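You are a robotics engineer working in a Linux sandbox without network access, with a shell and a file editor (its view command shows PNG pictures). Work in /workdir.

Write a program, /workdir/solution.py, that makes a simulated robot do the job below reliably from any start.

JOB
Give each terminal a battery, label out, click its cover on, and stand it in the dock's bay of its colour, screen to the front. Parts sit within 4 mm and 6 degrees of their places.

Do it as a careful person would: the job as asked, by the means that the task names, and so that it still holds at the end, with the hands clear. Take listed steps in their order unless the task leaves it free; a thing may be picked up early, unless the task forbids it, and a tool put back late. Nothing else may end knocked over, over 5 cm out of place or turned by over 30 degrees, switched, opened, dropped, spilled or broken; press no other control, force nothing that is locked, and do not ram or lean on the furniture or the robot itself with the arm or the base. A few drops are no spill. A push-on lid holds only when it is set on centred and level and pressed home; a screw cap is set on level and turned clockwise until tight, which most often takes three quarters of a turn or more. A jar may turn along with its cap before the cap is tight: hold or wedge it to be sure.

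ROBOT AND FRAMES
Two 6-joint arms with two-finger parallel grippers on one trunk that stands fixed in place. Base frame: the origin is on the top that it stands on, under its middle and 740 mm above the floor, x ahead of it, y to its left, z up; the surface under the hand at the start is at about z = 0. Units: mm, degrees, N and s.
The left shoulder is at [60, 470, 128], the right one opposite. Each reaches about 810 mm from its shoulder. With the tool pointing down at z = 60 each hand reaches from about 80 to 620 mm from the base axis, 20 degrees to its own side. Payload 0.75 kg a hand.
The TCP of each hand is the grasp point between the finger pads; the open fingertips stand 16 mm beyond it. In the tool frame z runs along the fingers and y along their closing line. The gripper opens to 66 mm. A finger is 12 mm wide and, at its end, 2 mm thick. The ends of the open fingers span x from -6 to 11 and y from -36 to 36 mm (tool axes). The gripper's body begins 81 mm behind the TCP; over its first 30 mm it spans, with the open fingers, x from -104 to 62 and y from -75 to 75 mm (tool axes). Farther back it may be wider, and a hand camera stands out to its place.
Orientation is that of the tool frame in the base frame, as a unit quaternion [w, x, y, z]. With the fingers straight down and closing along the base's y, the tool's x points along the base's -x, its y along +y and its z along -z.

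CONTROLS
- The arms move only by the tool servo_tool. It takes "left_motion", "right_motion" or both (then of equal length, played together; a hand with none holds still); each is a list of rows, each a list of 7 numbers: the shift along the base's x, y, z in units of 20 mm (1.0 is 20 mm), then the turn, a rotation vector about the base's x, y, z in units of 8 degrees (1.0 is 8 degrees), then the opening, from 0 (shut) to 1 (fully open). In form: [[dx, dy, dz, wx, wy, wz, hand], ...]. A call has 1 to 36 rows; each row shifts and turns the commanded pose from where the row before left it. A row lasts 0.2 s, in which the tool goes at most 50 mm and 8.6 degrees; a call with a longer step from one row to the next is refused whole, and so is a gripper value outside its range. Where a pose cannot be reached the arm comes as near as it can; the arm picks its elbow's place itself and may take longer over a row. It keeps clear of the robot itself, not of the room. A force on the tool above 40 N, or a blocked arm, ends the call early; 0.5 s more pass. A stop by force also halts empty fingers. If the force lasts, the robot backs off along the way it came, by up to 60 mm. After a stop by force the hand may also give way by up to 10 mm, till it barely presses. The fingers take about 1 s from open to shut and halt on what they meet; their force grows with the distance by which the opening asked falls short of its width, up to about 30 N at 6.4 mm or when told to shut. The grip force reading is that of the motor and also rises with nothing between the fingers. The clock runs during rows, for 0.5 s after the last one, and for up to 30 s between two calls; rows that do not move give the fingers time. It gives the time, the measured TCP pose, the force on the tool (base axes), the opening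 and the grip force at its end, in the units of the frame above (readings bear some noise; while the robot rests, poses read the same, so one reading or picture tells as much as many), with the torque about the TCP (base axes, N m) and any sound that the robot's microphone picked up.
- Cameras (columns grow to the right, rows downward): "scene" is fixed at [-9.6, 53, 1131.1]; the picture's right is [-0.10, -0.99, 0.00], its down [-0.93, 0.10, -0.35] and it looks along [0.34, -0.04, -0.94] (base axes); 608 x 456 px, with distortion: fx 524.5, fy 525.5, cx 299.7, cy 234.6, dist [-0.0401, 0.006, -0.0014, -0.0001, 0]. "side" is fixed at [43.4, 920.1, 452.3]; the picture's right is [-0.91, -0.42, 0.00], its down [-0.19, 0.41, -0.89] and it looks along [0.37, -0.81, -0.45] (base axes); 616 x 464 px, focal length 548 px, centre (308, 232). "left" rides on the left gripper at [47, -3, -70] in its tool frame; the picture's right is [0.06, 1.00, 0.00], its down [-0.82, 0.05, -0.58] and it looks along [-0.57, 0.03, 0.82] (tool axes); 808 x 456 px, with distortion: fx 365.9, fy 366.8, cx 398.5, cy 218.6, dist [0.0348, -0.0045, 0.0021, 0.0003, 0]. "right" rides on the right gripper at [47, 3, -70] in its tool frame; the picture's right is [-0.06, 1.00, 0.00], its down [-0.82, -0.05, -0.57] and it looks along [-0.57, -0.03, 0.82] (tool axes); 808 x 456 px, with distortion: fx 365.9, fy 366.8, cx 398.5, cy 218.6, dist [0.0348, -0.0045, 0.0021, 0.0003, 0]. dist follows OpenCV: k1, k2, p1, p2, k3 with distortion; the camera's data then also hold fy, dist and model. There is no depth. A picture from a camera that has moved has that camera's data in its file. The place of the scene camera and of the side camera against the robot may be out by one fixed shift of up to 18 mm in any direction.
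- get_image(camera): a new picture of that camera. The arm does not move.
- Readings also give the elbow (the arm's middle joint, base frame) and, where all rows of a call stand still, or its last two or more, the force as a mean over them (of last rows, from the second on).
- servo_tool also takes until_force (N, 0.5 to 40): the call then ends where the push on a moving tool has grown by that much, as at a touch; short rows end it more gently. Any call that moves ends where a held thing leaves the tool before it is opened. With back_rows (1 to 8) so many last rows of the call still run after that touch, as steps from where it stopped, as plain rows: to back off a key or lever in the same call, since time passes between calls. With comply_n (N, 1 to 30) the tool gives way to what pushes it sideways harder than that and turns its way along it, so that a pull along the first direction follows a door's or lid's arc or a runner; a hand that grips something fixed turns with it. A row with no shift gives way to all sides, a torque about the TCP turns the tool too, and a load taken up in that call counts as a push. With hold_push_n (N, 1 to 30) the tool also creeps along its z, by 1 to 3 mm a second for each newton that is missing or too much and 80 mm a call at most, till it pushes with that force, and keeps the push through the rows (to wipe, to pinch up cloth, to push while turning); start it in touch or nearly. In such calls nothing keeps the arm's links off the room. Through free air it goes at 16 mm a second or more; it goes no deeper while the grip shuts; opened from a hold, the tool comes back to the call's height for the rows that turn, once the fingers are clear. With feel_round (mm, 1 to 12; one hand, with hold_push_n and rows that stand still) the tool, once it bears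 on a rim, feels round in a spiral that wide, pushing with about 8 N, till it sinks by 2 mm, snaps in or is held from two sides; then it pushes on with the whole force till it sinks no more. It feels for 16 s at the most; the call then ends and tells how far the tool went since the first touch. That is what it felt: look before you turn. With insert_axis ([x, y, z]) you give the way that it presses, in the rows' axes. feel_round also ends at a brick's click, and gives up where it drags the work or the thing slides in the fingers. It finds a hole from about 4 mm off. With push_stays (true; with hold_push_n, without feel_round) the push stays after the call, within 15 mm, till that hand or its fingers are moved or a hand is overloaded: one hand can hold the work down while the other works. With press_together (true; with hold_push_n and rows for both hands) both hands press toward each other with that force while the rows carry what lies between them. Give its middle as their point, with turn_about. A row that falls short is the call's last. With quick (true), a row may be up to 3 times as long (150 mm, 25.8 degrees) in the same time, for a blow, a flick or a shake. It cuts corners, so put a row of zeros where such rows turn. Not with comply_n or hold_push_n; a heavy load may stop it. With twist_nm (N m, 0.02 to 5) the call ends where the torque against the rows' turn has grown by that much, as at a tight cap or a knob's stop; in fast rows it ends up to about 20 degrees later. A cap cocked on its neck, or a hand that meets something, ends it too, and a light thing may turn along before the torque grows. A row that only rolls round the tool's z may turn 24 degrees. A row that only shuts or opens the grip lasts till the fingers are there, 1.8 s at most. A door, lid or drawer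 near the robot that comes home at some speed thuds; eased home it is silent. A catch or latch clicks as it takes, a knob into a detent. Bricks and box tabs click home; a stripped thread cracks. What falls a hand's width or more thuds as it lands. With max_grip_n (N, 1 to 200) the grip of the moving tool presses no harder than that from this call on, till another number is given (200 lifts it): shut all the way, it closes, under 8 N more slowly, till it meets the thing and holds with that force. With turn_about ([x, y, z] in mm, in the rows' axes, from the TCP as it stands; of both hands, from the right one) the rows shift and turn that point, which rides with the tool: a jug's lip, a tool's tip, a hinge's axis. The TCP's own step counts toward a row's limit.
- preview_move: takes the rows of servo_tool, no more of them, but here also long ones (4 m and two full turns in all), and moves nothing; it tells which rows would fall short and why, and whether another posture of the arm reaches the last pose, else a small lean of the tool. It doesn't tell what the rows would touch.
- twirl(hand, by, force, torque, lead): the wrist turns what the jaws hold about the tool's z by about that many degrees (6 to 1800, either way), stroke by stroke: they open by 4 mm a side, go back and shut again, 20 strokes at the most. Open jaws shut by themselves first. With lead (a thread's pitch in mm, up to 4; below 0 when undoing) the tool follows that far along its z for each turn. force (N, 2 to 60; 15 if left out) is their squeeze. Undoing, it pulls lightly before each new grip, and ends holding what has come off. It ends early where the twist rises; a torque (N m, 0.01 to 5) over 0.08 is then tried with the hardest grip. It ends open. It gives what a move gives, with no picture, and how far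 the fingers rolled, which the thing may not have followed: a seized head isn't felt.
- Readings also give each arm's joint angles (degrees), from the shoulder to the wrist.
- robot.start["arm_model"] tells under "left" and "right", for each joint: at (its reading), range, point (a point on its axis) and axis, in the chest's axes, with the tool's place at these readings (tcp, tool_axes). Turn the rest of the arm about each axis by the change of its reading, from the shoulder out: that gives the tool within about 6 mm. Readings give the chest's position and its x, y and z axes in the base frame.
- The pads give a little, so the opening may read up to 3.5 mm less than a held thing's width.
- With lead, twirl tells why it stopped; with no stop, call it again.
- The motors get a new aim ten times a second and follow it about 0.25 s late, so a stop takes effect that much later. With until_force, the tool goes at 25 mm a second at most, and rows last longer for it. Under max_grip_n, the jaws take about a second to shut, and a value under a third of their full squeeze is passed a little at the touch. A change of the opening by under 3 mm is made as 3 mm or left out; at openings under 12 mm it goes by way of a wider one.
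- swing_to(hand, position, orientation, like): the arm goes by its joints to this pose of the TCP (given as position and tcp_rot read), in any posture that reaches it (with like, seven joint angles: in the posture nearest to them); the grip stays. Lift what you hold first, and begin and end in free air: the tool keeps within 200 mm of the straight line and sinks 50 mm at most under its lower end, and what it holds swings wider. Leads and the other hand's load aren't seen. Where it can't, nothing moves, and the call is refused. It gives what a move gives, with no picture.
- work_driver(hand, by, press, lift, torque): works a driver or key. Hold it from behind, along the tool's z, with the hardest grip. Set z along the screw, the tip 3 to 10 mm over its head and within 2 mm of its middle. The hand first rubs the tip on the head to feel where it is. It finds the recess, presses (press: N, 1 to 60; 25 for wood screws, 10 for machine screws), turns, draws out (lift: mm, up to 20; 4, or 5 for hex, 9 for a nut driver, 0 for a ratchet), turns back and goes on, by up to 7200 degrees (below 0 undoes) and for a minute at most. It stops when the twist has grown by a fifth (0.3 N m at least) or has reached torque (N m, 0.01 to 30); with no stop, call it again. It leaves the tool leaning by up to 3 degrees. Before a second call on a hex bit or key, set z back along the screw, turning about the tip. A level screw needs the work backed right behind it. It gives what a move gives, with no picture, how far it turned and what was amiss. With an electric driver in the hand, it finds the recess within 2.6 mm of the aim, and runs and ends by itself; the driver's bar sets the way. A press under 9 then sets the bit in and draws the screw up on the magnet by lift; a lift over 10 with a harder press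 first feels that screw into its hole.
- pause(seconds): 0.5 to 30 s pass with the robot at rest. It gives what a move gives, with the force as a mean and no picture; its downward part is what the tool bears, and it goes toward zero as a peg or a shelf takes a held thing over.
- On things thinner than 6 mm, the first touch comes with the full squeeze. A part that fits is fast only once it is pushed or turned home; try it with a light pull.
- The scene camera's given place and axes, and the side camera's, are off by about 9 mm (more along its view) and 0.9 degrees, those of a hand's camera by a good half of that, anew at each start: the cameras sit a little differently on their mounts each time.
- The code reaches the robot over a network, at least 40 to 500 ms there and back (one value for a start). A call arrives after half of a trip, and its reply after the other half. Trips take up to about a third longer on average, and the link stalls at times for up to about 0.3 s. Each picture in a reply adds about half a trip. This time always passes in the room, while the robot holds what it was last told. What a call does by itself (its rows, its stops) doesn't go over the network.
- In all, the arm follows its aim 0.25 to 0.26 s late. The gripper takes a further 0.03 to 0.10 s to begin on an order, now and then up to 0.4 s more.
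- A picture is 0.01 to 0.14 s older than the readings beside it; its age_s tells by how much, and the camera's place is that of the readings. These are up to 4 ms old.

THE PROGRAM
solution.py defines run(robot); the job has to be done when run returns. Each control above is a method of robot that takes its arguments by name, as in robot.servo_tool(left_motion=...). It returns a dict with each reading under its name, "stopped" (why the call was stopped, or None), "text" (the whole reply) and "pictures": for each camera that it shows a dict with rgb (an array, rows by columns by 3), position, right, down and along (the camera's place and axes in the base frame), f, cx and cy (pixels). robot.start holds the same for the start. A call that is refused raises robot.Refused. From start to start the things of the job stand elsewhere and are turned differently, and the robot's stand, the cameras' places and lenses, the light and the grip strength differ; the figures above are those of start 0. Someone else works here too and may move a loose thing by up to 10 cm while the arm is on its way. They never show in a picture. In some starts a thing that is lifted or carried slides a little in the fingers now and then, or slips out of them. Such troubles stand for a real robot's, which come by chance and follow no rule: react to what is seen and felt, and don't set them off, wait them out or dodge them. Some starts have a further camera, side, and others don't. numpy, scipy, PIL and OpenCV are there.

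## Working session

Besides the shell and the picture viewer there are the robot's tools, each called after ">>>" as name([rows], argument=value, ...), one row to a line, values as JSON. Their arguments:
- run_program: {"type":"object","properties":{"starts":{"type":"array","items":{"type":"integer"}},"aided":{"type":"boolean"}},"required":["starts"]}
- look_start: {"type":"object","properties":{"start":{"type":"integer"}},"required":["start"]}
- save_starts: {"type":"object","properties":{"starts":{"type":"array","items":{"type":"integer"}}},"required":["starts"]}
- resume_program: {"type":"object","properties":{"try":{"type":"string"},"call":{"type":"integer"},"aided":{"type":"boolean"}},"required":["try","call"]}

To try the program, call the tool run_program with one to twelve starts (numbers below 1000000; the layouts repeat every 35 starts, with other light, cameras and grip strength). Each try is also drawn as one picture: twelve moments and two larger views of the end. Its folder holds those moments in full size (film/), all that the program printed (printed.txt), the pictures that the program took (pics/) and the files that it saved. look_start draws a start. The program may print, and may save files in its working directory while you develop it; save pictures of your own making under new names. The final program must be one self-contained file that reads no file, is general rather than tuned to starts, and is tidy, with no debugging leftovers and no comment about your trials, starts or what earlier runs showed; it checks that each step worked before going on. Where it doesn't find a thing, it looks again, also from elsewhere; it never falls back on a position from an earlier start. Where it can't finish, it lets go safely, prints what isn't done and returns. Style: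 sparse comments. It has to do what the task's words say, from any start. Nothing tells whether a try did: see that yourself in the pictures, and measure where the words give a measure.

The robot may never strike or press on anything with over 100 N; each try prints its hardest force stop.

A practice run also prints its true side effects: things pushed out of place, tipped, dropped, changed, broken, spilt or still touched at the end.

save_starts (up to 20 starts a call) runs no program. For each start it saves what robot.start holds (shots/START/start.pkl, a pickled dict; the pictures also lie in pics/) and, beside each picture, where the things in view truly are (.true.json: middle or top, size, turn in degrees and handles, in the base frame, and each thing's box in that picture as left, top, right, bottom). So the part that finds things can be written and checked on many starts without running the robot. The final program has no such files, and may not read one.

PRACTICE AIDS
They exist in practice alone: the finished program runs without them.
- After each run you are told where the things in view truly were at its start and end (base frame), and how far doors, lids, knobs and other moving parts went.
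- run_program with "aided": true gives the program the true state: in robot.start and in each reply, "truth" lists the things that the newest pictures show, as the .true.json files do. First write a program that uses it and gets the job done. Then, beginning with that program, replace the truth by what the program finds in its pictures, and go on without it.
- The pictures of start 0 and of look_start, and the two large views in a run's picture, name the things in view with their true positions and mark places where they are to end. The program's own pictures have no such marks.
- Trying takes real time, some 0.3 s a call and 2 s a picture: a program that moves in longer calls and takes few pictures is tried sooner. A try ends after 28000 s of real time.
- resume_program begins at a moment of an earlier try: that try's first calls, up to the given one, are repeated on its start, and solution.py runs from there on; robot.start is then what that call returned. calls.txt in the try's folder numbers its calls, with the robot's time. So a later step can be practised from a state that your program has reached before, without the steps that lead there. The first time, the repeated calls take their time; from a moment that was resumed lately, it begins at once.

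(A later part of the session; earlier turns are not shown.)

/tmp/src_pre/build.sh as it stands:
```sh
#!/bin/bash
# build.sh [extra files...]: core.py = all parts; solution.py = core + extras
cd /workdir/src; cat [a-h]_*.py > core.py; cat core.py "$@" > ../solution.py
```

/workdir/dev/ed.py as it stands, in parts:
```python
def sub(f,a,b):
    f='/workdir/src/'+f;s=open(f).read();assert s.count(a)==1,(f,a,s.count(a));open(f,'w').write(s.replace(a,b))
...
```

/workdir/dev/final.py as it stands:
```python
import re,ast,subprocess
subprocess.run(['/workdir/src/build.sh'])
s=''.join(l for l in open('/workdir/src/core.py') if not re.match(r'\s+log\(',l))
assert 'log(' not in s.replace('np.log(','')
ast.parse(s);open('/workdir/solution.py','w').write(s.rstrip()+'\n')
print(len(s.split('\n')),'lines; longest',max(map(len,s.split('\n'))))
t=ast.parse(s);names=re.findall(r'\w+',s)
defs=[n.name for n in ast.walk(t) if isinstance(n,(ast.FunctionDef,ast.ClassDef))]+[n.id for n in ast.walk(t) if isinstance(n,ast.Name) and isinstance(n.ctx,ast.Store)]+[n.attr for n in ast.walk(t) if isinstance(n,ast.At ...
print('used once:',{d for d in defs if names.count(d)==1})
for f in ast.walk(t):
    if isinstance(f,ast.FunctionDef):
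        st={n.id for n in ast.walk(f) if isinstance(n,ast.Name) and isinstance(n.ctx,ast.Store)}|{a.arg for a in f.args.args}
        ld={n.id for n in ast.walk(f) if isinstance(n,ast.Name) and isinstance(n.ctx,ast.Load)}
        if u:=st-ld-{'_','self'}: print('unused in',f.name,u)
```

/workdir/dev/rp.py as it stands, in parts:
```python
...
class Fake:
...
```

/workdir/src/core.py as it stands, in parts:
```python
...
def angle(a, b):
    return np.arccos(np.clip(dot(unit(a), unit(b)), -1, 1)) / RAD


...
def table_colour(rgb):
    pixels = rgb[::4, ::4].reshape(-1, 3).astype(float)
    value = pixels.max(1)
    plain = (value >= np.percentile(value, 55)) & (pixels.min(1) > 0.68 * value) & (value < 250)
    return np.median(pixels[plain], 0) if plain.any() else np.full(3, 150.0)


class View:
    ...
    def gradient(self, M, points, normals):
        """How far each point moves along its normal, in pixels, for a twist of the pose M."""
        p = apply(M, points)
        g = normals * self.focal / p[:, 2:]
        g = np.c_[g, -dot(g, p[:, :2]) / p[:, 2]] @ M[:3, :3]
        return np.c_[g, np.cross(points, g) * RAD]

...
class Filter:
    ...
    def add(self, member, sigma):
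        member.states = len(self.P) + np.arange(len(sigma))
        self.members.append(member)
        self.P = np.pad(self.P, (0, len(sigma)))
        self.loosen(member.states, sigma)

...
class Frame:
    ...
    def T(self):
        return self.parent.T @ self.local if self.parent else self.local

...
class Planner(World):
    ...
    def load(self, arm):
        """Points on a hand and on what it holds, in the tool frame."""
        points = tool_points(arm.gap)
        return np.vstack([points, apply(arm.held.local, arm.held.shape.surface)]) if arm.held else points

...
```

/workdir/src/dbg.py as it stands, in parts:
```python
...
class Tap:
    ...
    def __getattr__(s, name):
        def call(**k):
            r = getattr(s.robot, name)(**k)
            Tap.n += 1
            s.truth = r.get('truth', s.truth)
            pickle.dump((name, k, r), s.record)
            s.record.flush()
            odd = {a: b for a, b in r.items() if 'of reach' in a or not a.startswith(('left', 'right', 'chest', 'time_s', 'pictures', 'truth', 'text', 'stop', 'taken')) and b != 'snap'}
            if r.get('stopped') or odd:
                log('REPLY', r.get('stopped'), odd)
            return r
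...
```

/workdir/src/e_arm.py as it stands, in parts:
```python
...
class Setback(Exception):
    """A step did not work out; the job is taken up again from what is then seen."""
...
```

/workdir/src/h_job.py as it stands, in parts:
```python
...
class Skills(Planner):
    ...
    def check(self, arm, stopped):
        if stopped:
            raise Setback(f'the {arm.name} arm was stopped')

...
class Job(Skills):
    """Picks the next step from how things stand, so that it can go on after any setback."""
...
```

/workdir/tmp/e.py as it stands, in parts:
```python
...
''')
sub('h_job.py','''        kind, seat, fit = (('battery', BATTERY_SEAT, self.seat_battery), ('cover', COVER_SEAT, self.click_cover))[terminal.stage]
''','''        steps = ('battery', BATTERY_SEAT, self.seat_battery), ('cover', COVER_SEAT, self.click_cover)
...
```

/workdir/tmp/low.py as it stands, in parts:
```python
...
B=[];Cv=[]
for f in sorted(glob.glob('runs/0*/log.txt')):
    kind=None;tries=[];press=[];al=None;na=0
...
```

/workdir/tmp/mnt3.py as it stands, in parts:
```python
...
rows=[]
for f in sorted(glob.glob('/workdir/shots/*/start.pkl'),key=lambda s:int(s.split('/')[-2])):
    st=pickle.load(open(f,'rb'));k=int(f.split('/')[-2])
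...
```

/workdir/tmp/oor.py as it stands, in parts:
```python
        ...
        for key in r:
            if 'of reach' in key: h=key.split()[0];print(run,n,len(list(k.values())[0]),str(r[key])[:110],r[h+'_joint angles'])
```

```bash
cd /workdir; sed 's#runs/0\*/log#runs/041*/log#' tmp/low.py > tmp/low41.py; ./py tmp/low41.py | cut -c1-200; grep "SETBACK\|REPLY" runs/041_*/log.txt | cut -c10-200; for r in runs/041_*; do echo -n "$(grep -c 'seated battery' $r/log.txt)/$(grep -c 'seated cover' $r/log.txt)/$(grep -c 'bay 20' $r/log.txt)/$(grep -c ' align ' $r/log.txt) "; done
```

```text
battery 48 Counter({(1, 'seated'): 44, (3, 'seated'): 2, (2, 'seated'): 2}) aligns 3.0625
 first: mean [ 0.1  0.   6.2  0.  -0.1  0.1  0.8  1.3  3.5] sd [0.7 0.8 2.1 0.3 0.3 0.2 1.1 2.7 2. ]
  041_start1029 196 [ 0.7 -2.7 11.7] [ 1. -1. 12.] [-0.   0.7  6.8] [] seated
  041_start133 92 [-0.3  2.8  1.4] [ 0.4 -1.9  9.7] [-0.5 -0.4  3.8] [] seated
cover 48 Counter({(1, 'seated'): 44, (2, 'seated'): 4}) aligns 3.375
 first: mean [ 0.2 -0.2  1.9  0.  -0.1  0.   1.1  2.9  6.2] sd [0.7 0.5 1.  0.3 0.2 0.3 1.1 2.3 2.3]
  041_start1029 98 [-0.1  0.3  2. ] [14, 20] seated
  041_start1029 369 [-0.2  0.3  1.4] [14, 20] seated
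  041_start1051 195 [ 0.3 -0.8  2.7] [14, 20] seated
  041_start1073 306 [-0.2 -0.1  1.7] [14, 20] seated
  041_start121 323 [-0.4  0.3  1.8] [14, 20] seated
  041_start124 214 [1.4 1.7 4.3] [ 0.2 -0.9  2.8] [14, 20] seated
  041_start126 428 [-1.6  0.8  1.2] [-0.1 -0.7  2. ] [14, 20] seated
  041_start85 431 [2.6 0.  6.4] [-0.1  0.6  1.6] [14, 20] seated
x ['-2.0:0/0', '-1.6:0/0', '-1.2:0/0', '-0.8:0/2', '-0.4:0/15', '-0.0:0/13', '0.4:0/8', '0.8:1/8', '1.2:0/0', '1.6:0/0', '2.0:0/0']
y ['-2.0:0/0', '-1.6:0/0', '-1.2:0/1', '-0.8:1/5', '-0.4:1/10', '-0.0:0/7', '0.4:0/16', '0.8:0/5', '1.2:0/2', '1.6:0/0', '2.0:0/0']
[ 7 18 20  2  1  0  0  0]
[ 1 19 20  7  1  0  0  0]
start1029/log.txt:291 REPLY stopped in row 4 (left hand): the held thing left the tool; the commanded pose is now the measured one {}
start1029/log.txt:291 SETBACK the left arm was stopped
start1029/log.txt:306 REPLY stopped in row 4 (left hand): the held thing left the tool; the commanded pose is now the measured one {}
start1029/log.txt:306 SETBACK the left arm was stopped
start1043/log.txt:36 SETBACK no place for the green terminal
start1051/log.txt:334 REPLY stopped in row 4 (left hand): the held thing left the tool; the commanded pose is now the measured one {}
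start1051/log.txt:334 SETBACK the left arm was stopped
start1058/log.txt:174 REPLY stopped in row 6 (right hand): the held thing left the tool; the commanded pose is now the measured one {}
start1058/log.txt:174 SETBACK the right arm was stopped
start1058/log.txt:286 SETBACK the blue terminal is not where it was
start121/log.txt:292 SETBACK the cover is not where it was
start122/log.txt:293 SETBACK the cover has moved
start133/log.txt:36 SETBACK no place for the green terminal
4/4/4/107 4/4/4/107 4/4/4/105 4/4/4/105 4/4/4/86 4/4/4/114 4/4/4/99 4/4/4/89 4/4/4/103 4/4/4/94 4/4/4/98 4/4/4/97 
```

```bash
cd /workdir; cp -r src bak/src_041; ./py - <<'E'
import sys;sys.path.insert(0,'dev')
from ed import *
sub('h_job.py',"raise Setback(f'the {arm.name} arm was stopped')","raise Setback(f'{arm.name} arm: {stopped}')")
E
src/build.sh dbg.py
cat > tmp/scan.py <<'E'
from rp import *
import glob
np.set_printoptions(precision=2)
D={};keys=set()
for f in sorted(glob.glob('/workdir/shots/*/start.pkl'),key=lambda s:int(s.split('/')[-2])):
    st=pickle.load(open(f,'rb'));k=int(f.split('/')[-2]);keys.add((tuple(sorted(st)),tuple(sorted(st['pictures']))))
    r=Fake();r.start=st;w=C.Job(r)
    def put(n,v): D.setdefault(n,[]).append((float(v),k))
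    for i in range(3): put('chest%d'%i,st['chest position'][i])
    put('chestrot',np.abs(np.array(st['chest axes'])-np.eye(3)).max())
    for a in w.arms:
        n=a.name;q=np.array(st[n+'_joint angles'])[[0,1,3,4,5,6]]
        put('jointdiff',np.abs(q-a.reading).max());put('gap',a.gap)
        for i in range(3): put(n+'pos%d'%i,a.T[i,3])
        put('tilt',C.angle(a.T[:3,2],-C.Z))
        m=st['arm_model'][n];js=m['joints'] if 'joints' in m else None
        if js: put('range',np.sum(np.abs([j['range'] for j in js])))
        p=st['pictures'][n];wh=C.table_colour(p['rgb']);put('bright',wh.mean());put('r/g',wh[0]/wh[1]);put('b/g',wh[2]/wh[1])
        g=p['rgb'].astype(np.float32).mean(2);hp=g-cv2.GaussianBlur(g,(0,0),1.5);tb=np.abs(g-wh.mean())<20
        put('noise',np.median(np.abs(hp[tb]))/wh.mean()*100)
        s=lambda sg:np.hypot(*np.gradient(cv2.GaussianBlur(g,(0,0),sg)))
        e=s(2.5);m=e>np.percentile(e,99.5);put('sharp',np.median(s(0.6)[m]/e[m]))
        put('sat',(p['rgb'].max(2)>=254).mean());put('dist',np.sum(np.abs(p.get('dist',[0]))));put('cx',p['cx'])
print(len(keys),[k[1] for k in keys])
for n,v in D.items():
    v=sorted(v);print(n.ljust(10),'med %.2f'%v[len(v)//2][0],'low',[(round(a,2),k) for a,k in v[:3]],'high',[(round(a,2),k) for a,k in v[-3:]])
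E
./py tmp/scan.py
```

```text
1 [('left', 'right', 'scene', 'side')]
chest0     med -0.00 low [(-0.3, 133), (-0.3, 1087), (-0.2, 21)] high [(0.2, 1101), (0.2, 1111), (0.3, 0)]
chest1     med 0.00 low [(-0.3, 1091), (-0.3, 1110), (-0.2, 4)] high [(0.2, 1127), (0.2, 1132), (0.3, 1037)]
chest2     med 128.00 low [(127.6, 1051), (127.7, 1119), (127.8, 6)] high [(128.2, 1135), (128.3, 1103), (128.3, 1108)]
chestrot   med 0.00 low [(0.0, 0), (0.0, 1), (0.0, 4)] high [(0.0, 1131), (0.0, 1134), (0.0, 1135)]
jointdiff  med 16.00 low [(0.03, 6), (0.04, 31), (0.04, 1038)] high [(110.98, 1032), (112.16, 1046), (112.24, 12)]
gap        med 66.00 low [(65.9, 0), (65.9, 0), (65.9, 2)] high [(66.1, 1135), (66.1, 1136), (66.1, 1136)]
leftpos0   med 325.20 low [(269.62, 1131), (273.08, 1078), (280.68, 1004)] high [(401.85, 1119), (414.91, 1071), (429.91, 11)]
leftpos1   med 163.93 low [(36.25, 12), (37.99, 1046), (48.96, 1032)] high [(403.04, 1109), (410.68, 11), (420.55, 1071)]
leftpos2   med 230.98 low [(227.83, 12), (228.27, 1132), (228.28, 1027)] high [(333.59, 1131), (338.49, 33), (346.28, 1099)]
tilt       med 1.23 low [(0.51, 1029), (0.74, 1071), (0.74, 1036)] high [(1.5, 1123), (1.51, 1001), (1.68, 21)]
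bright     med 183.67 low [(129.0, 1087), (135.33, 1129), (138.0, 1046)] high [(222.67, 1093), (227.67, 1132), (235.67, 1065)]
r/g        med 0.95 low [(0.82, 1037), (0.82, 1124), (0.84, 15)] high [(1.03, 1072), (1.03, 25), (1.05, 7)]
b/g        med 1.03 low [(0.94, 1123), (0.95, 1116), (0.95, 1003)] high [(1.11, 1098), (1.12, 1124), (1.13, 15)]
noise      med 0.45 low [(0.13, 1065), (0.2, 1039), (0.2, 1064)] high [(1.06, 1059), (1.1, 1063), (1.21, 1002)]
sharp      med 2.23 low [(1.71, 1059), (1.72, 1109), (1.73, 1078)] high [(2.71, 1125), (2.75, 1076), (2.76, 1016)]
sat        med 0.00 low [(0.0, 0), (0.0, 0), (0.0, 1)] high [(0.23, 1043), (0.24, 1131), (0.36, 1065)]
dist       med 0.04 low [(0.04, 0), (0.04, 0), (0.04, 1)] high [(0.04, 1137), (0.04, 1138), (0.04, 1138)]
cx         med 398.50 low [(398.5, 0), (398.5, 0), (398.5, 1)] high [(398.5, 1137), (398.5, 1138), (398.5, 1138)]
rightpos0  med 327.40 low [(264.54, 1024), (267.77, 1101), (270.28, 1091)] high [(383.63, 12), (383.72, 1102), (399.34, 1032)]
rightpos1  med -100.46 low [(-318.07, 1097), (-299.01, 31), (-290.11, 12)] high [(-0.57, 1001), (-0.44, 14), (-0.24, 21)]
rightpos2  med 230.38 low [(224.17, 1001), (225.08, 21), (228.27, 14)] high [(307.38, 1073), (319.07, 1027), (319.87, 1116)]
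```

>>> run_program(starts=[1065,1131,1132,1087,1129,1037,1124,1002,1059,1109,1078,1099])

```text
start 1065: the program ran to its end; ended at 726 s after 505 calls; force stops 0; side effects: none; picture: runs/042_start1065/film.png
truly, at the start (base frame, mm): red terminal middle [254.0, 191.0, 11.0], turned 73.0 degrees; battery pack middle [204.0, -60.0, 9.0], turned 149.0 degrees; yellow terminal middle [312.0, 458.0, 11.0], turned 129.0 degrees; battery pack middle [275.0, -263.0, 9.0], turned 30.0 degrees; green terminal middle [374.0, -35.0, 11.0], turned -85.0 degrees; battery pack middle [237.0, -173.0, 9.0], turned -131.0 degrees; blue terminal middle [426.0, 223.0, 11.0], turned 118.0 degrees; battery pack middle [465.0, -544.0, 9.0], turned -67.0 degrees; battery cover middle [401.0, -151.0, 6.0], turned -16.0 degrees; battery cover middle [482.0, -262.0, 6.0], turned -98.0 degrees; battery cover middle [495.0, -350.0, 6.0], turned -102.0 degrees; battery cover middle [348.0, -424.0, 6.0], turned -128.0 degrees; terminal leaflet middle [629.0, 358.0, 133.0], turned -90.0 degrees
truly, at the end (base frame, mm): red terminal middle [495.0, 124.0, 92.0], turned 90.0 degrees; battery pack middle [503.0, -58.0, 103.0], turned 90.0 degrees; yellow terminal middle [495.0, 33.0, 92.0], turned 90.0 degrees; battery pack middle [505.0, -148.0, 103.0], turned 90.0 degrees; green terminal middle [495.0, -58.0, 92.0], turned 90.0 degrees; battery pack middle [502.0, 124.0, 103.0], turned 90.0 degrees; blue terminal middle [495.0, -147.0, 92.0], turned 90.0 degrees; battery pack middle [503.0, 32.0, 103.0], turned 90.0 degrees; battery cover middle [512.0, -58.0, 104.0], turned 90.0 degrees; battery cover middle [511.0, 124.0, 104.0], turned -90.0 degrees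; battery cover middle [511.0, -147.0, 104.0], turned -90.0 degrees; battery cover middle [511.0, 32.0, 104.0], turned -90.0 degrees; terminal leaflet middle [629.0, 358.0, 133.0], turned -90.0 degrees
calls 505 wall 1355 cpu 97

start 1131: the program ran to its end; ended at 925 s after 477 calls; force stops 0; side effects: none; picture: runs/042_start1131/film.png
truly, at the start (base frame, mm): red terminal middle [327.0, 275.0, 11.0], turned -92.0 degrees; battery pack middle [95.0, -199.0, 9.0], turned -178.0 degrees; yellow terminal middle [303.0, 532.0, 11.0], turned 94.0 degrees; battery pack middle [157.0, -107.0, 9.0], turned 27.0 degrees; green terminal middle [333.0, 111.0, 11.0], turned 146.0 degrees; battery pack middle [316.0, -8.0, 9.0], turned 61.0 degrees; blue terminal middle [386.0, 373.0, 11.0], turned 78.0 degrees; battery pack middle [301.0, -308.0, 9.0], turned -75.0 degrees; battery cover middle [381.0, -80.0, 6.0], turned -83.0 degrees; battery cover middle [268.0, -127.0, 6.0], turned -112.0 degrees; battery cover middle [416.0, -198.0, 6.0], turned -82.0 degrees; battery cover middle [300.0, -413.0, 6.0], turned -47.0 degrees
truly, at the end (base frame, mm): red terminal middle [495.0, 173.0, 92.0], turned 90.0 degrees; battery pack middle [505.0, 85.0, 103.0], turned 90.0 degrees; yellow terminal middle [495.0, 84.0, 92.0], turned 90.0 degrees; battery pack middle [502.0, 173.0, 103.0], turned 90.0 degrees; green terminal middle [495.0, -8.0, 92.0], turned 90.0 degrees; battery pack middle [503.0, -8.0, 103.0], turned 90.0 degrees; blue terminal middle [495.0, -97.0, 92.0], turned 90.0 degrees; battery pack middle [505.0, -97.0, 103.0], turned 90.0 degrees; battery cover middle [512.0, -7.0, 104.0], turned -90.0 degrees; battery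 cover middle [511.0, -97.0, 104.0], turned -90.0 degrees; battery cover middle [512.0, 173.0, 104.0], turned -90.0 degrees; battery cover middle [511.0, 84.0, 104.0], turned -90.0 degrees; terminal leaflet middle [631.0, 397.0, 133.0], turned -91.0 degrees
calls 477 wall 1515 cpu 89

start 1132: the program ran to its end; ended at 792 s after 474 calls; force stops 0; side effects: none; picture: runs/042_start1132/film.png
truly, at the start (base frame, mm): red terminal middle [331.0, 185.0, 11.0], turned 88.0 degrees; battery pack middle [341.0, -144.0, 9.0], turned 95.0 degrees; yellow terminal middle [350.0, 417.0, 11.0], turned -48.0 degrees; battery pack middle [315.0, -568.0, 9.0], turned -21.0 degrees; green terminal middle [278.0, -19.0, 11.0], turned 87.0 degrees; battery pack middle [264.0, -343.0, 9.0], turned -116.0 degrees; blue terminal middle [415.0, 282.0, 11.0], turned -100.0 degrees; battery pack middle [172.0, -265.0, 9.0], turned -5.0 degrees; battery cover middle [339.0, -231.0, 6.0], turned -143.0 degrees; battery cover middle [381.0, -317.0, 6.0], turned -84.0 degrees; battery cover middle [462.0, -403.0, 6.0], turned -100.0 degrees; battery cover middle [350.0, -421.0, 6.0], turned -102.0 degrees; terminal leaflet middle [626.0, 298.0, 133.0], turned -88.0 degrees
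truly, at the end (base frame, mm): red terminal middle [495.0, 74.0, 92.0], turned 90.0 degrees; battery pack middle [502.0, -107.0, 103.0], turned 90.0 degrees; yellow terminal middle [494.0, -17.0, 92.0], turned 90.0 degrees; battery pack middle [502.0, -16.0, 103.0], turned 90.0 degrees; green terminal middle [494.0, -108.0, 92.0], turned 90.0 degrees; battery pack middle [502.0, 74.0, 103.0], turned 90.0 degrees; blue terminal middle [495.0, -197.0, 92.0], turned 89.0 degrees; battery pack middle [505.0, -198.0, 103.0], turned 89.0 degrees; battery cover middle [511.0, -108.0, 104.0], turned -90.0 degrees; battery cover middle [511.0, 74.0, 104.0], turned -90.0 degrees; battery cover middle [511.0, -197.0, 104.0], turned -91.0 degrees; battery cover middle [511.0, -17.0, 104.0], turned -90.0 degrees; terminal leaflet middle [626.0, 298.0, 133.0], turned -88.0 degrees; steel roller middle [455.0, 725.0, 24.0], turned -90.0 degrees
calls 474 wall 1368 cpu 87

start 1087: the program ran to its end; ended at 851 s after 509 calls; force stops 0; side effects: none; picture: runs/042_start1087/film.png
truly, at the start (base frame, mm): red terminal middle [214.0, 277.0, 11.0], turned 88.0 degrees; battery pack middle [231.0, -18.0, 9.0], turned 27.0 degrees; yellow terminal middle [349.0, 515.0, 11.0], turned -78.0 degrees; battery pack middle [193.0, -183.0, 9.0], turned 67.0 degrees; green terminal middle [316.0, 168.0, 11.0], turned 117.0 degrees; battery pack middle [176.0, -315.0, 9.0], turned 38.0 degrees; blue terminal middle [365.0, 406.0, 11.0], turned 109.0 degrees; battery pack middle [313.0, -118.0, 9.0], turned 140.0 degrees; battery cover middle [336.0, 26.0, 6.0], turned 32.0 degrees; battery cover middle [340.0, -211.0, 6.0], turned -69.0 degrees; battery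 cover middle [438.0, -237.0, 6.0], turned -87.0 degrees; battery cover middle [379.0, -409.0, 6.0], turned -84.0 degrees; terminal leaflet middle [578.0, 380.0, 133.0], turned -87.0 degrees
truly, at the end (base frame, mm): red terminal middle [445.0, 174.0, 92.0], turned 90.0 degrees; battery pack middle [452.0, 174.0, 103.0], turned 90.0 degrees; yellow terminal middle [445.0, 83.0, 92.0], turned 90.0 degrees; battery pack middle [455.0, -98.0, 103.0], turned 90.0 degrees; green terminal middle [445.0, -8.0, 92.0], turned 90.0 degrees; battery pack middle [455.0, 83.0, 103.0], turned 90.0 degrees; blue terminal middle [445.0, -98.0, 92.0], turned 90.0 degrees; battery pack middle [452.0, -7.0, 103.0], turned 90.0 degrees; battery cover middle [461.0, -8.0, 104.0], turned 90.0 degrees; battery cover middle [461.0, 174.0, 104.0], turned -90.0 degrees; battery cover middle [461.0, -98.0, 104.0], turned -90.0 degrees; battery cover middle [461.0, 83.0, 104.0], turned -90.0 degrees; terminal leaflet middle [578.0, 380.0, 133.0], turned -87.0 degrees
the green terminal is not where it was
calls 509 wall 1537 cpu 108

start 1129: the program ran to its end; ended at 845 s after 487 calls; force stops 0; side effects: none; picture: runs/042_start1129/film.png
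truly, at the start (base frame, mm): red terminal middle [236.0, 273.0, 11.0], turned 108.0 degrees; battery pack middle [184.0, -98.0, 9.0], turned -150.0 degrees; yellow terminal middle [325.0, 507.0, 11.0], turned 62.0 degrees; battery pack middle [266.0, -383.0, 9.0], turned -37.0 degrees; green terminal middle [323.0, 128.0, 11.0], turned -140.0 degrees; battery pack middle [272.0, -29.0, 9.0], turned -81.0 degrees; blue terminal middle [345.0, 376.0, 11.0], turned 90.0 degrees; battery pack middle [454.0, -343.0, 9.0], turned -96.0 degrees; battery cover middle [356.0, -100.0, 6.0], turned -82.0 degrees; battery cover middle [401.0, -214.0, 6.0], turned -58.0 degrees; battery cover middle [293.0, -197.0, 6.0], turned -98.0 degrees; battery cover middle [354.0, -381.0, 6.0], turned -96.0 degrees; terminal leaflet middle [579.0, 408.0, 133.0], turned -90.0 degrees
truly, at the end (base frame, mm): red terminal middle [445.0, 174.0, 92.0], turned 90.0 degrees; battery pack middle [452.0, 174.0, 103.0], turned 90.0 degrees; yellow terminal middle [445.0, 82.0, 92.0], turned 90.0 degrees; battery pack middle [455.0, 83.0, 103.0], turned 90.0 degrees; green terminal middle [445.0, -7.0, 92.0], turned 90.0 degrees; battery pack middle [452.0, -8.0, 103.0], turned 90.0 degrees; blue terminal middle [445.0, -96.0, 92.0], turned 90.0 degrees; battery pack middle [455.0, -96.0, 103.0], turned 90.0 degrees; battery cover middle [461.0, -7.0, 104.0], turned -90.0 degrees; battery cover middle [461.0, 174.0, 104.0], turned -90.0 degrees; battery cover middle [461.0, -96.0, 104.0], turned -90.0 degrees; battery cover middle [461.0, 82.0, 104.0], turned -90.0 degrees; terminal leaflet middle [579.0, 408.0, 133.0], turned -90.0 degrees
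calls 487 wall 1461 cpu 97

start 1037: the program ran to its end; ended at 838 s after 509 calls; force stops 0; side effects: none; picture: runs/042_start1037/film.png
truly, at the start (base frame, mm): red terminal middle [162.0, 194.0, 11.0], turned 90.0 degrees; battery pack middle [-36.0, -259.0, 9.0], turned -10.0 degrees; yellow terminal middle [248.0, 404.0, 11.0], turned 84.0 degrees; battery pack middle [174.0, -108.0, 9.0], turned -113.0 degrees; green terminal middle [210.0, 98.0, 11.0], turned 88.0 degrees; battery pack middle [9.0, -137.0, 9.0], turned 14.0 degrees; blue terminal middle [154.0, 297.0, 11.0], turned 72.0 degrees; battery pack middle [440.0, -389.0, 9.0], turned -59.0 degrees; battery cover middle [228.0, -195.0, 6.0], turned -74.0 degrees; battery cover middle [116.0, -250.0, 6.0], turned -102.0 degrees; battery cover middle [253.0, -398.0, 6.0], turned -79.0 degrees; battery cover middle [139.0, -350.0, 6.0], turned -124.0 degrees; terminal leaflet middle [481.0, 263.0, 133.0], turned -91.0 degrees
truly, at the end (base frame, mm): red terminal middle [345.0, 73.0, 92.0], turned 90.0 degrees; battery pack middle [352.0, -15.0, 103.0], turned 90.0 degrees; yellow terminal middle [344.0, -16.0, 92.0], turned 90.0 degrees; battery pack middle [352.0, -107.0, 103.0], turned 90.0 degrees; green terminal middle [344.0, -108.0, 92.0], turned 90.0 degrees; battery pack middle [355.0, -198.0, 103.0], turned 90.0 degrees; blue terminal middle [344.0, -198.0, 92.0], turned 90.0 degrees; battery pack middle [353.0, 73.0, 103.0], turned 90.0 degrees; battery cover middle [361.0, -108.0, 104.0], turned -90.0 degrees; battery cover middle [362.0, 73.0, 104.0], turned -90.0 degrees; battery cover middle [361.0, -198.0, 104.0], turned -90.0 degrees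; battery cover middle [361.0, -16.0, 104.0], turned -90.0 degrees; terminal leaflet middle [481.0, 263.0, 133.0], turned -91.0 degrees; steel roller middle [305.0, 725.0, 24.0], turned -90.0 degrees; steel roller middle [305.0, 769.0, 24.0], turned -90.0 degrees
calls 509 wall 1543 cpu 151

start 1124: the program ran to its end; ended at 762 s after 512 calls; force stops 0; side effects: none; picture: runs/042_start1124/film.png
truly, at the start (base frame, mm): red terminal middle [319.0, 207.0, 11.0], turned 99.0 degrees; battery pack middle [515.0, -176.0, 9.0], turned -24.0 degrees; yellow terminal middle [331.0, 505.0, 11.0], turned 115.0 degrees; battery pack middle [204.0, -19.0, 9.0], turned 163.0 degrees; green terminal middle [312.0, 88.0, 11.0], turned -105.0 degrees; battery pack middle [126.0, -276.0, 9.0], turned -173.0 degrees; blue terminal middle [351.0, 358.0, 11.0], turned 65.0 degrees; battery pack middle [283.0, -64.0, 9.0], turned -116.0 degrees; battery cover middle [354.0, -145.0, 6.0], turned -85.0 degrees; battery cover middle [320.0, -230.0, 6.0], turned -84.0 degrees; battery cover middle [337.0, -329.0, 6.0], turned 89.0 degrees; battery cover middle [468.0, -320.0, 6.0], turned -175.0 degrees; terminal leaflet middle [567.0, 365.0, 133.0], turned -83.0 degrees
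truly, at the end (base frame, mm): red terminal middle [444.0, 172.0, 92.0], turned 90.0 degrees; battery pack middle [452.0, 172.0, 103.0], turned 90.0 degrees; yellow terminal middle [445.0, 83.0, 92.0], turned 90.0 degrees; battery pack middle [455.0, -98.0, 103.0], turned 90.0 degrees; green terminal middle [445.0, -8.0, 92.0], turned 90.0 degrees; battery pack middle [455.0, 83.0, 103.0], turned 90.0 degrees; blue terminal middle [445.0, -98.0, 92.0], turned 90.0 degrees; battery pack middle [453.0, -7.0, 103.0], turned 90.0 degrees; battery cover middle [462.0, -8.0, 104.0], turned -90.0 degrees; battery cover middle [461.0, 172.0, 104.0], turned -90.0 degrees; battery cover middle [462.0, 83.0, 104.0], turned 90.0 degrees; battery cover middle [461.0, -98.0, 104.0], turned -90.0 degrees; terminal leaflet middle [567.0, 365.0, 133.0], turned -83.0 degrees
left arm: stopped in row 5 (left hand): the held thing left the tool; the commanded pose is now the measured one
right arm: stopped in row 14 (right hand): the held thing left the tool; the commanded pose is now the measured one
calls 512 wall 1481 cpu 109

start 1002: the program ran to its end; ended at 888 s after 554 calls; force stops 0; side effects: none; picture: runs/042_start1002/film.png
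truly, at the start (base frame, mm): red terminal middle [162.0, 194.0, 11.0], turned 90.0 degrees; battery pack middle [-36.0, -259.0, 9.0], turned -10.0 degrees; yellow terminal middle [248.0, 404.0, 11.0], turned 84.0 degrees; battery pack middle [174.0, -108.0, 9.0], turned -113.0 degrees; green terminal middle [210.0, 98.0, 11.0], turned 88.0 degrees; battery pack middle [9.0, -137.0, 9.0], turned 14.0 degrees; blue terminal middle [154.0, 297.0, 11.0], turned 72.0 degrees; battery pack middle [440.0, -389.0, 9.0], turned -59.0 degrees; battery cover middle [228.0, -195.0, 6.0], turned -74.0 degrees; battery cover middle [116.0, -250.0, 6.0], turned -102.0 degrees; battery cover middle [253.0, -398.0, 6.0], turned -79.0 degrees; battery cover middle [139.0, -350.0, 6.0], turned -124.0 degrees; terminal leaflet middle [481.0, 263.0, 133.0], turned -91.0 degrees
truly, at the end (base frame, mm): red terminal middle [345.0, 72.0, 92.0], turned 90.0 degrees; battery pack middle [352.0, -16.0, 103.0], turned 90.0 degrees; yellow terminal middle [345.0, -16.0, 92.0], turned 90.0 degrees; battery pack middle [352.0, -106.0, 103.0], turned 91.0 degrees; green terminal middle [345.0, -106.0, 92.0], turned 91.0 degrees; battery pack middle [355.0, -198.0, 103.0], turned 90.0 degrees; blue terminal middle [345.0, -198.0, 92.0], turned 90.0 degrees; battery pack middle [353.0, 73.0, 103.0], turned 90.0 degrees; battery cover middle [361.0, -106.0, 104.0], turned -89.0 degrees; battery cover middle [362.0, 72.0, 104.0], turned -90.0 degrees; battery cover middle [361.0, -198.0, 104.0], turned -90.0 degrees; battery cover middle [361.0, -16.0, 104.0], turned -90.0 degrees; terminal leaflet middle [481.0, 263.0, 133.0], turned -91.0 degrees; steel roller middle [305.0, 725.0, 24.0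], turned -90.0 degrees; steel roller middle [305.0, 769.0, 24.0], turned -90.0 degrees
right arm: stopped in row 5 (right hand): the held thing left the tool; the commanded pose is now the measured one
calls 554 wall 1709 cpu 172

start 1059: the program ran to its end; ended at 695 s after 489 calls; force stops 0; side effects: none; picture: runs/042_start1059/film.png
truly, at the start (base frame, mm): red terminal middle [236.0, 273.0, 11.0], turned 108.0 degrees; battery pack middle [184.0, -98.0, 9.0], turned -150.0 degrees; yellow terminal middle [325.0, 507.0, 11.0], turned 62.0 degrees; battery pack middle [266.0, -383.0, 9.0], turned -37.0 degrees; green terminal middle [323.0, 128.0, 11.0], turned -140.0 degrees; battery pack middle [272.0, -29.0, 9.0], turned -81.0 degrees; blue terminal middle [345.0, 376.0, 11.0], turned 90.0 degrees; battery pack middle [454.0, -343.0, 9.0], turned -96.0 degrees; battery cover middle [356.0, -100.0, 6.0], turned -82.0 degrees; battery cover middle [401.0, -214.0, 6.0], turned -58.0 degrees; battery cover middle [293.0, -197.0, 6.0], turned -98.0 degrees; battery cover middle [354.0, -381.0, 6.0], turned -96.0 degrees; terminal leaflet middle [579.0, 408.0, 133.0], turned -90.0 degrees
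truly, at the end (base frame, mm): red terminal middle [445.0, 173.0, 92.0], turned 90.0 degrees; battery pack middle [452.0, 173.0, 103.0], turned 90.0 degrees; yellow terminal middle [445.0, 84.0, 92.0], turned 90.0 degrees; battery pack middle [455.0, 84.0, 103.0], turned 90.0 degrees; green terminal middle [444.0, -8.0, 92.0], turned 90.0 degrees; battery pack middle [452.0, -8.0, 103.0], turned 90.0 degrees; blue terminal middle [444.0, -98.0, 92.0], turned 90.0 degrees; battery pack middle [455.0, -98.0, 103.0], turned 90.0 degrees; battery cover middle [461.0, -8.0, 104.0], turned -90.0 degrees; battery cover middle [461.0, 173.0, 104.0], turned -90.0 degrees; battery cover middle [461.0, -98.0, 104.0], turned -90.0 degrees; battery cover middle [461.0, 84.0, 104.0], turned -90.0 degrees; terminal leaflet middle [579.0, 408.0, 133.0], turned -90.0 degrees
calls 489 wall 1306 cpu 99

start 1109: the program ran to its end; ended at 827 s after 504 calls; force stops 0; side effects: none; picture: runs/042_start1109/film.png
truly, at the start (base frame, mm): red terminal middle [336.0, 284.0, 11.0], turned 90.0 degrees; battery pack middle [213.0, -343.0, 9.0], turned 31.0 degrees; yellow terminal middle [368.0, 538.0, 11.0], turned 63.0 degrees; battery pack middle [182.0, 23.0, 9.0], turned -144.0 degrees; green terminal middle [294.0, 164.0, 11.0], turned -77.0 degrees; battery pack middle [531.0, -324.0, 9.0], turned -177.0 degrees; blue terminal middle [369.0, 398.0, 11.0], turned 63.0 degrees; battery pack middle [367.0, -464.0, 9.0], turned 106.0 degrees; battery cover middle [371.0, -61.0, 6.0], turned 104.0 degrees; battery cover middle [269.0, -152.0, 6.0], turned -90.0 degrees; battery cover middle [310.0, -234.0, 6.0], turned 142.0 degrees; battery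 cover middle [452.0, -273.0, 6.0], turned -128.0 degrees; terminal leaflet middle [620.0, 389.0, 133.0], turned -86.0 degrees
truly, at the end (base frame, mm): red terminal middle [495.0, 173.0, 92.0], turned 91.0 degrees; battery pack middle [505.0, -97.0, 103.0], turned 90.0 degrees; yellow terminal middle [495.0, 83.0, 92.0], turned 89.0 degrees; battery pack middle [502.0, -7.0, 103.0], turned 90.0 degrees; green terminal middle [495.0, -7.0, 92.0], turned 90.0 degrees; battery pack middle [502.0, 173.0, 103.0], turned 91.0 degrees; blue terminal middle [495.0, -97.0, 92.0], turned 90.0 degrees; battery pack middle [505.0, 82.0, 103.0], turned 89.0 degrees; battery cover middle [511.0, -6.0, 104.0], turned 90.0 degrees; battery cover middle [511.0, 173.0, 104.0], turned -89.0 degrees; battery cover middle [512.0, 82.0, 104.0], turned 89.0 degrees; battery cover middle [512.0, -97.0, 104.0], turned -90.0 degrees; terminal leaflet middle [620.0, 389.0, 133.0], turned -86.0 degrees
calls 504 wall 1501 cpu 94

start 1078: the program ran to its end; ended at 760 s after 494 calls; force stops 0; side effects: none; picture: runs/042_start1078/film.png
truly, at the start (base frame, mm): red terminal middle [267.0, 289.0, 11.0], turned 85.0 degrees; battery pack middle [190.0, 32.0, 9.0], turned 98.0 degrees; yellow terminal middle [286.0, 560.0, 11.0], turned 104.0 degrees; battery pack middle [262.0, -249.0, 9.0], turned -86.0 degrees; green terminal middle [347.0, 141.0, 11.0], turned 80.0 degrees; battery pack middle [287.0, -49.0, 9.0], turned -26.0 degrees; blue terminal middle [387.0, 423.0, 11.0], turned -178.0 degrees; battery pack middle [166.0, -124.0, 9.0], turned -79.0 degrees; battery cover middle [390.0, -10.0, 6.0], turned 97.0 degrees; battery cover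 middle [332.0, -146.0, 6.0], turned -27.0 degrees; battery cover middle [445.0, -249.0, 6.0], turned 24.0 degrees; battery cover middle [410.0, -410.0, 6.0], turned 128.0 degrees; terminal leaflet middle [621.0, 387.0, 133.0], turned -86.0 degrees
truly, at the end (base frame, mm): red terminal middle [495.0, 173.0, 92.0], turned 90.0 degrees; battery pack middle [503.0, 172.0, 103.0], turned 90.0 degrees; yellow terminal middle [495.0, 83.0, 92.0], turned 90.0 degrees; battery pack middle [505.0, 84.0, 103.0], turned 90.0 degrees; green terminal middle [495.0, -7.0, 92.0], turned 90.0 degrees; battery pack middle [502.0, -7.0, 103.0], turned 90.0 degrees; blue terminal middle [495.0, -96.0, 92.0], turned 90.0 degrees; battery pack middle [505.0, -97.0, 103.0], turned 90.0 degrees; battery cover middle [511.0, -7.0, 104.0], turned 90.0 degrees; battery cover middle [512.0, 173.0, 104.0], turned -90.0 degrees; battery cover middle [511.0, -96.0, 104.0], turned 90.0 degrees; battery cover middle [512.0, 83.0, 104.0], turned 90.0 degrees; terminal leaflet middle [621.0, 387.0, 133.0], turned -86.0 degrees
calls 494 wall 1378 cpu 105

start 1099: the program ran to its end; ended at 986 s after 529 calls; force stops 0; side effects: none; picture: runs/042_start1099/film.png
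truly, at the start (base frame, mm): red terminal middle [319.0, 291.0, 11.0], turned 81.0 degrees; battery pack middle [314.0, -8.0, 9.0], turned 91.0 degrees; yellow terminal middle [430.0, 505.0, 11.0], turned 8.0 degrees; battery pack middle [342.0, 78.0, 9.0], turned 137.0 degrees; green terminal middle [286.0, 193.0, 11.0], turned 81.0 degrees; battery pack middle [208.0, -308.0, 9.0], turned 5.0 degrees; blue terminal middle [285.0, 405.0, 11.0], turned 112.0 degrees; battery pack middle [279.0, -484.0, 9.0], turned 136.0 degrees; battery cover middle [290.0, -87.0, 6.0], turned -62.0 degrees; battery cover middle [397.0, -99.0, 6.0], turned -93.0 degrees; battery cover middle [478.0, -204.0, 6.0], turned -90.0 degrees; battery cover middle [514.0, -326.0, 6.0], turned -45.0 degrees; terminal leaflet middle [635.0, 411.0, 133.0], turned -89.0 degrees
truly, at the end (base frame, mm): red terminal middle [495.0, 174.0, 92.0], turned 90.0 degrees; battery pack middle [502.0, 174.0, 103.0], turned 90.0 degrees; yellow terminal middle [495.0, 83.0, 92.0], turned 90.0 degrees; battery pack middle [502.0, -8.0, 103.0], turned 90.0 degrees; green terminal middle [495.0, -8.0, 92.0], turned 90.0 degrees; battery pack middle [505.0, -98.0, 103.0], turned 90.0 degrees; blue terminal middle [495.0, -98.0, 92.0], turned 90.0 degrees; battery pack middle [505.0, 83.0, 103.0], turned 90.0 degrees; battery cover middle [511.0, -98.0, 104.0], turned -90.0 degrees; battery cover middle [511.0, -8.0, 104.0], turned -90.0 degrees; battery cover middle [512.0, 174.0, 104.0], turned -90.0 degrees; battery cover middle [511.0, 83.0, 104.0], turned -90.0 degrees; terminal leaflet middle [635.0, 411.0, 133.0], turned -89.0 degrees
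the cover is not where it was
right arm: stopped in row 5 (right hand): the held thing left the tool; the commanded pose is now the measured one
calls 529 wall 1655 cpu 109
```

```bash
cd /workdir; ./py dev/final.py; cp -r src bak/src_043; wc -l solution.py; grep -n "log(\|dbg\|open(\|imwrite\|truth" solution.py | head; cp solution.py bak/solution_043.py
```

```text
1687 lines; longest 120
used once: set()
1684 solution.py
324:        return -np.log((value + 3 * tint) / 150) / 0.7
```

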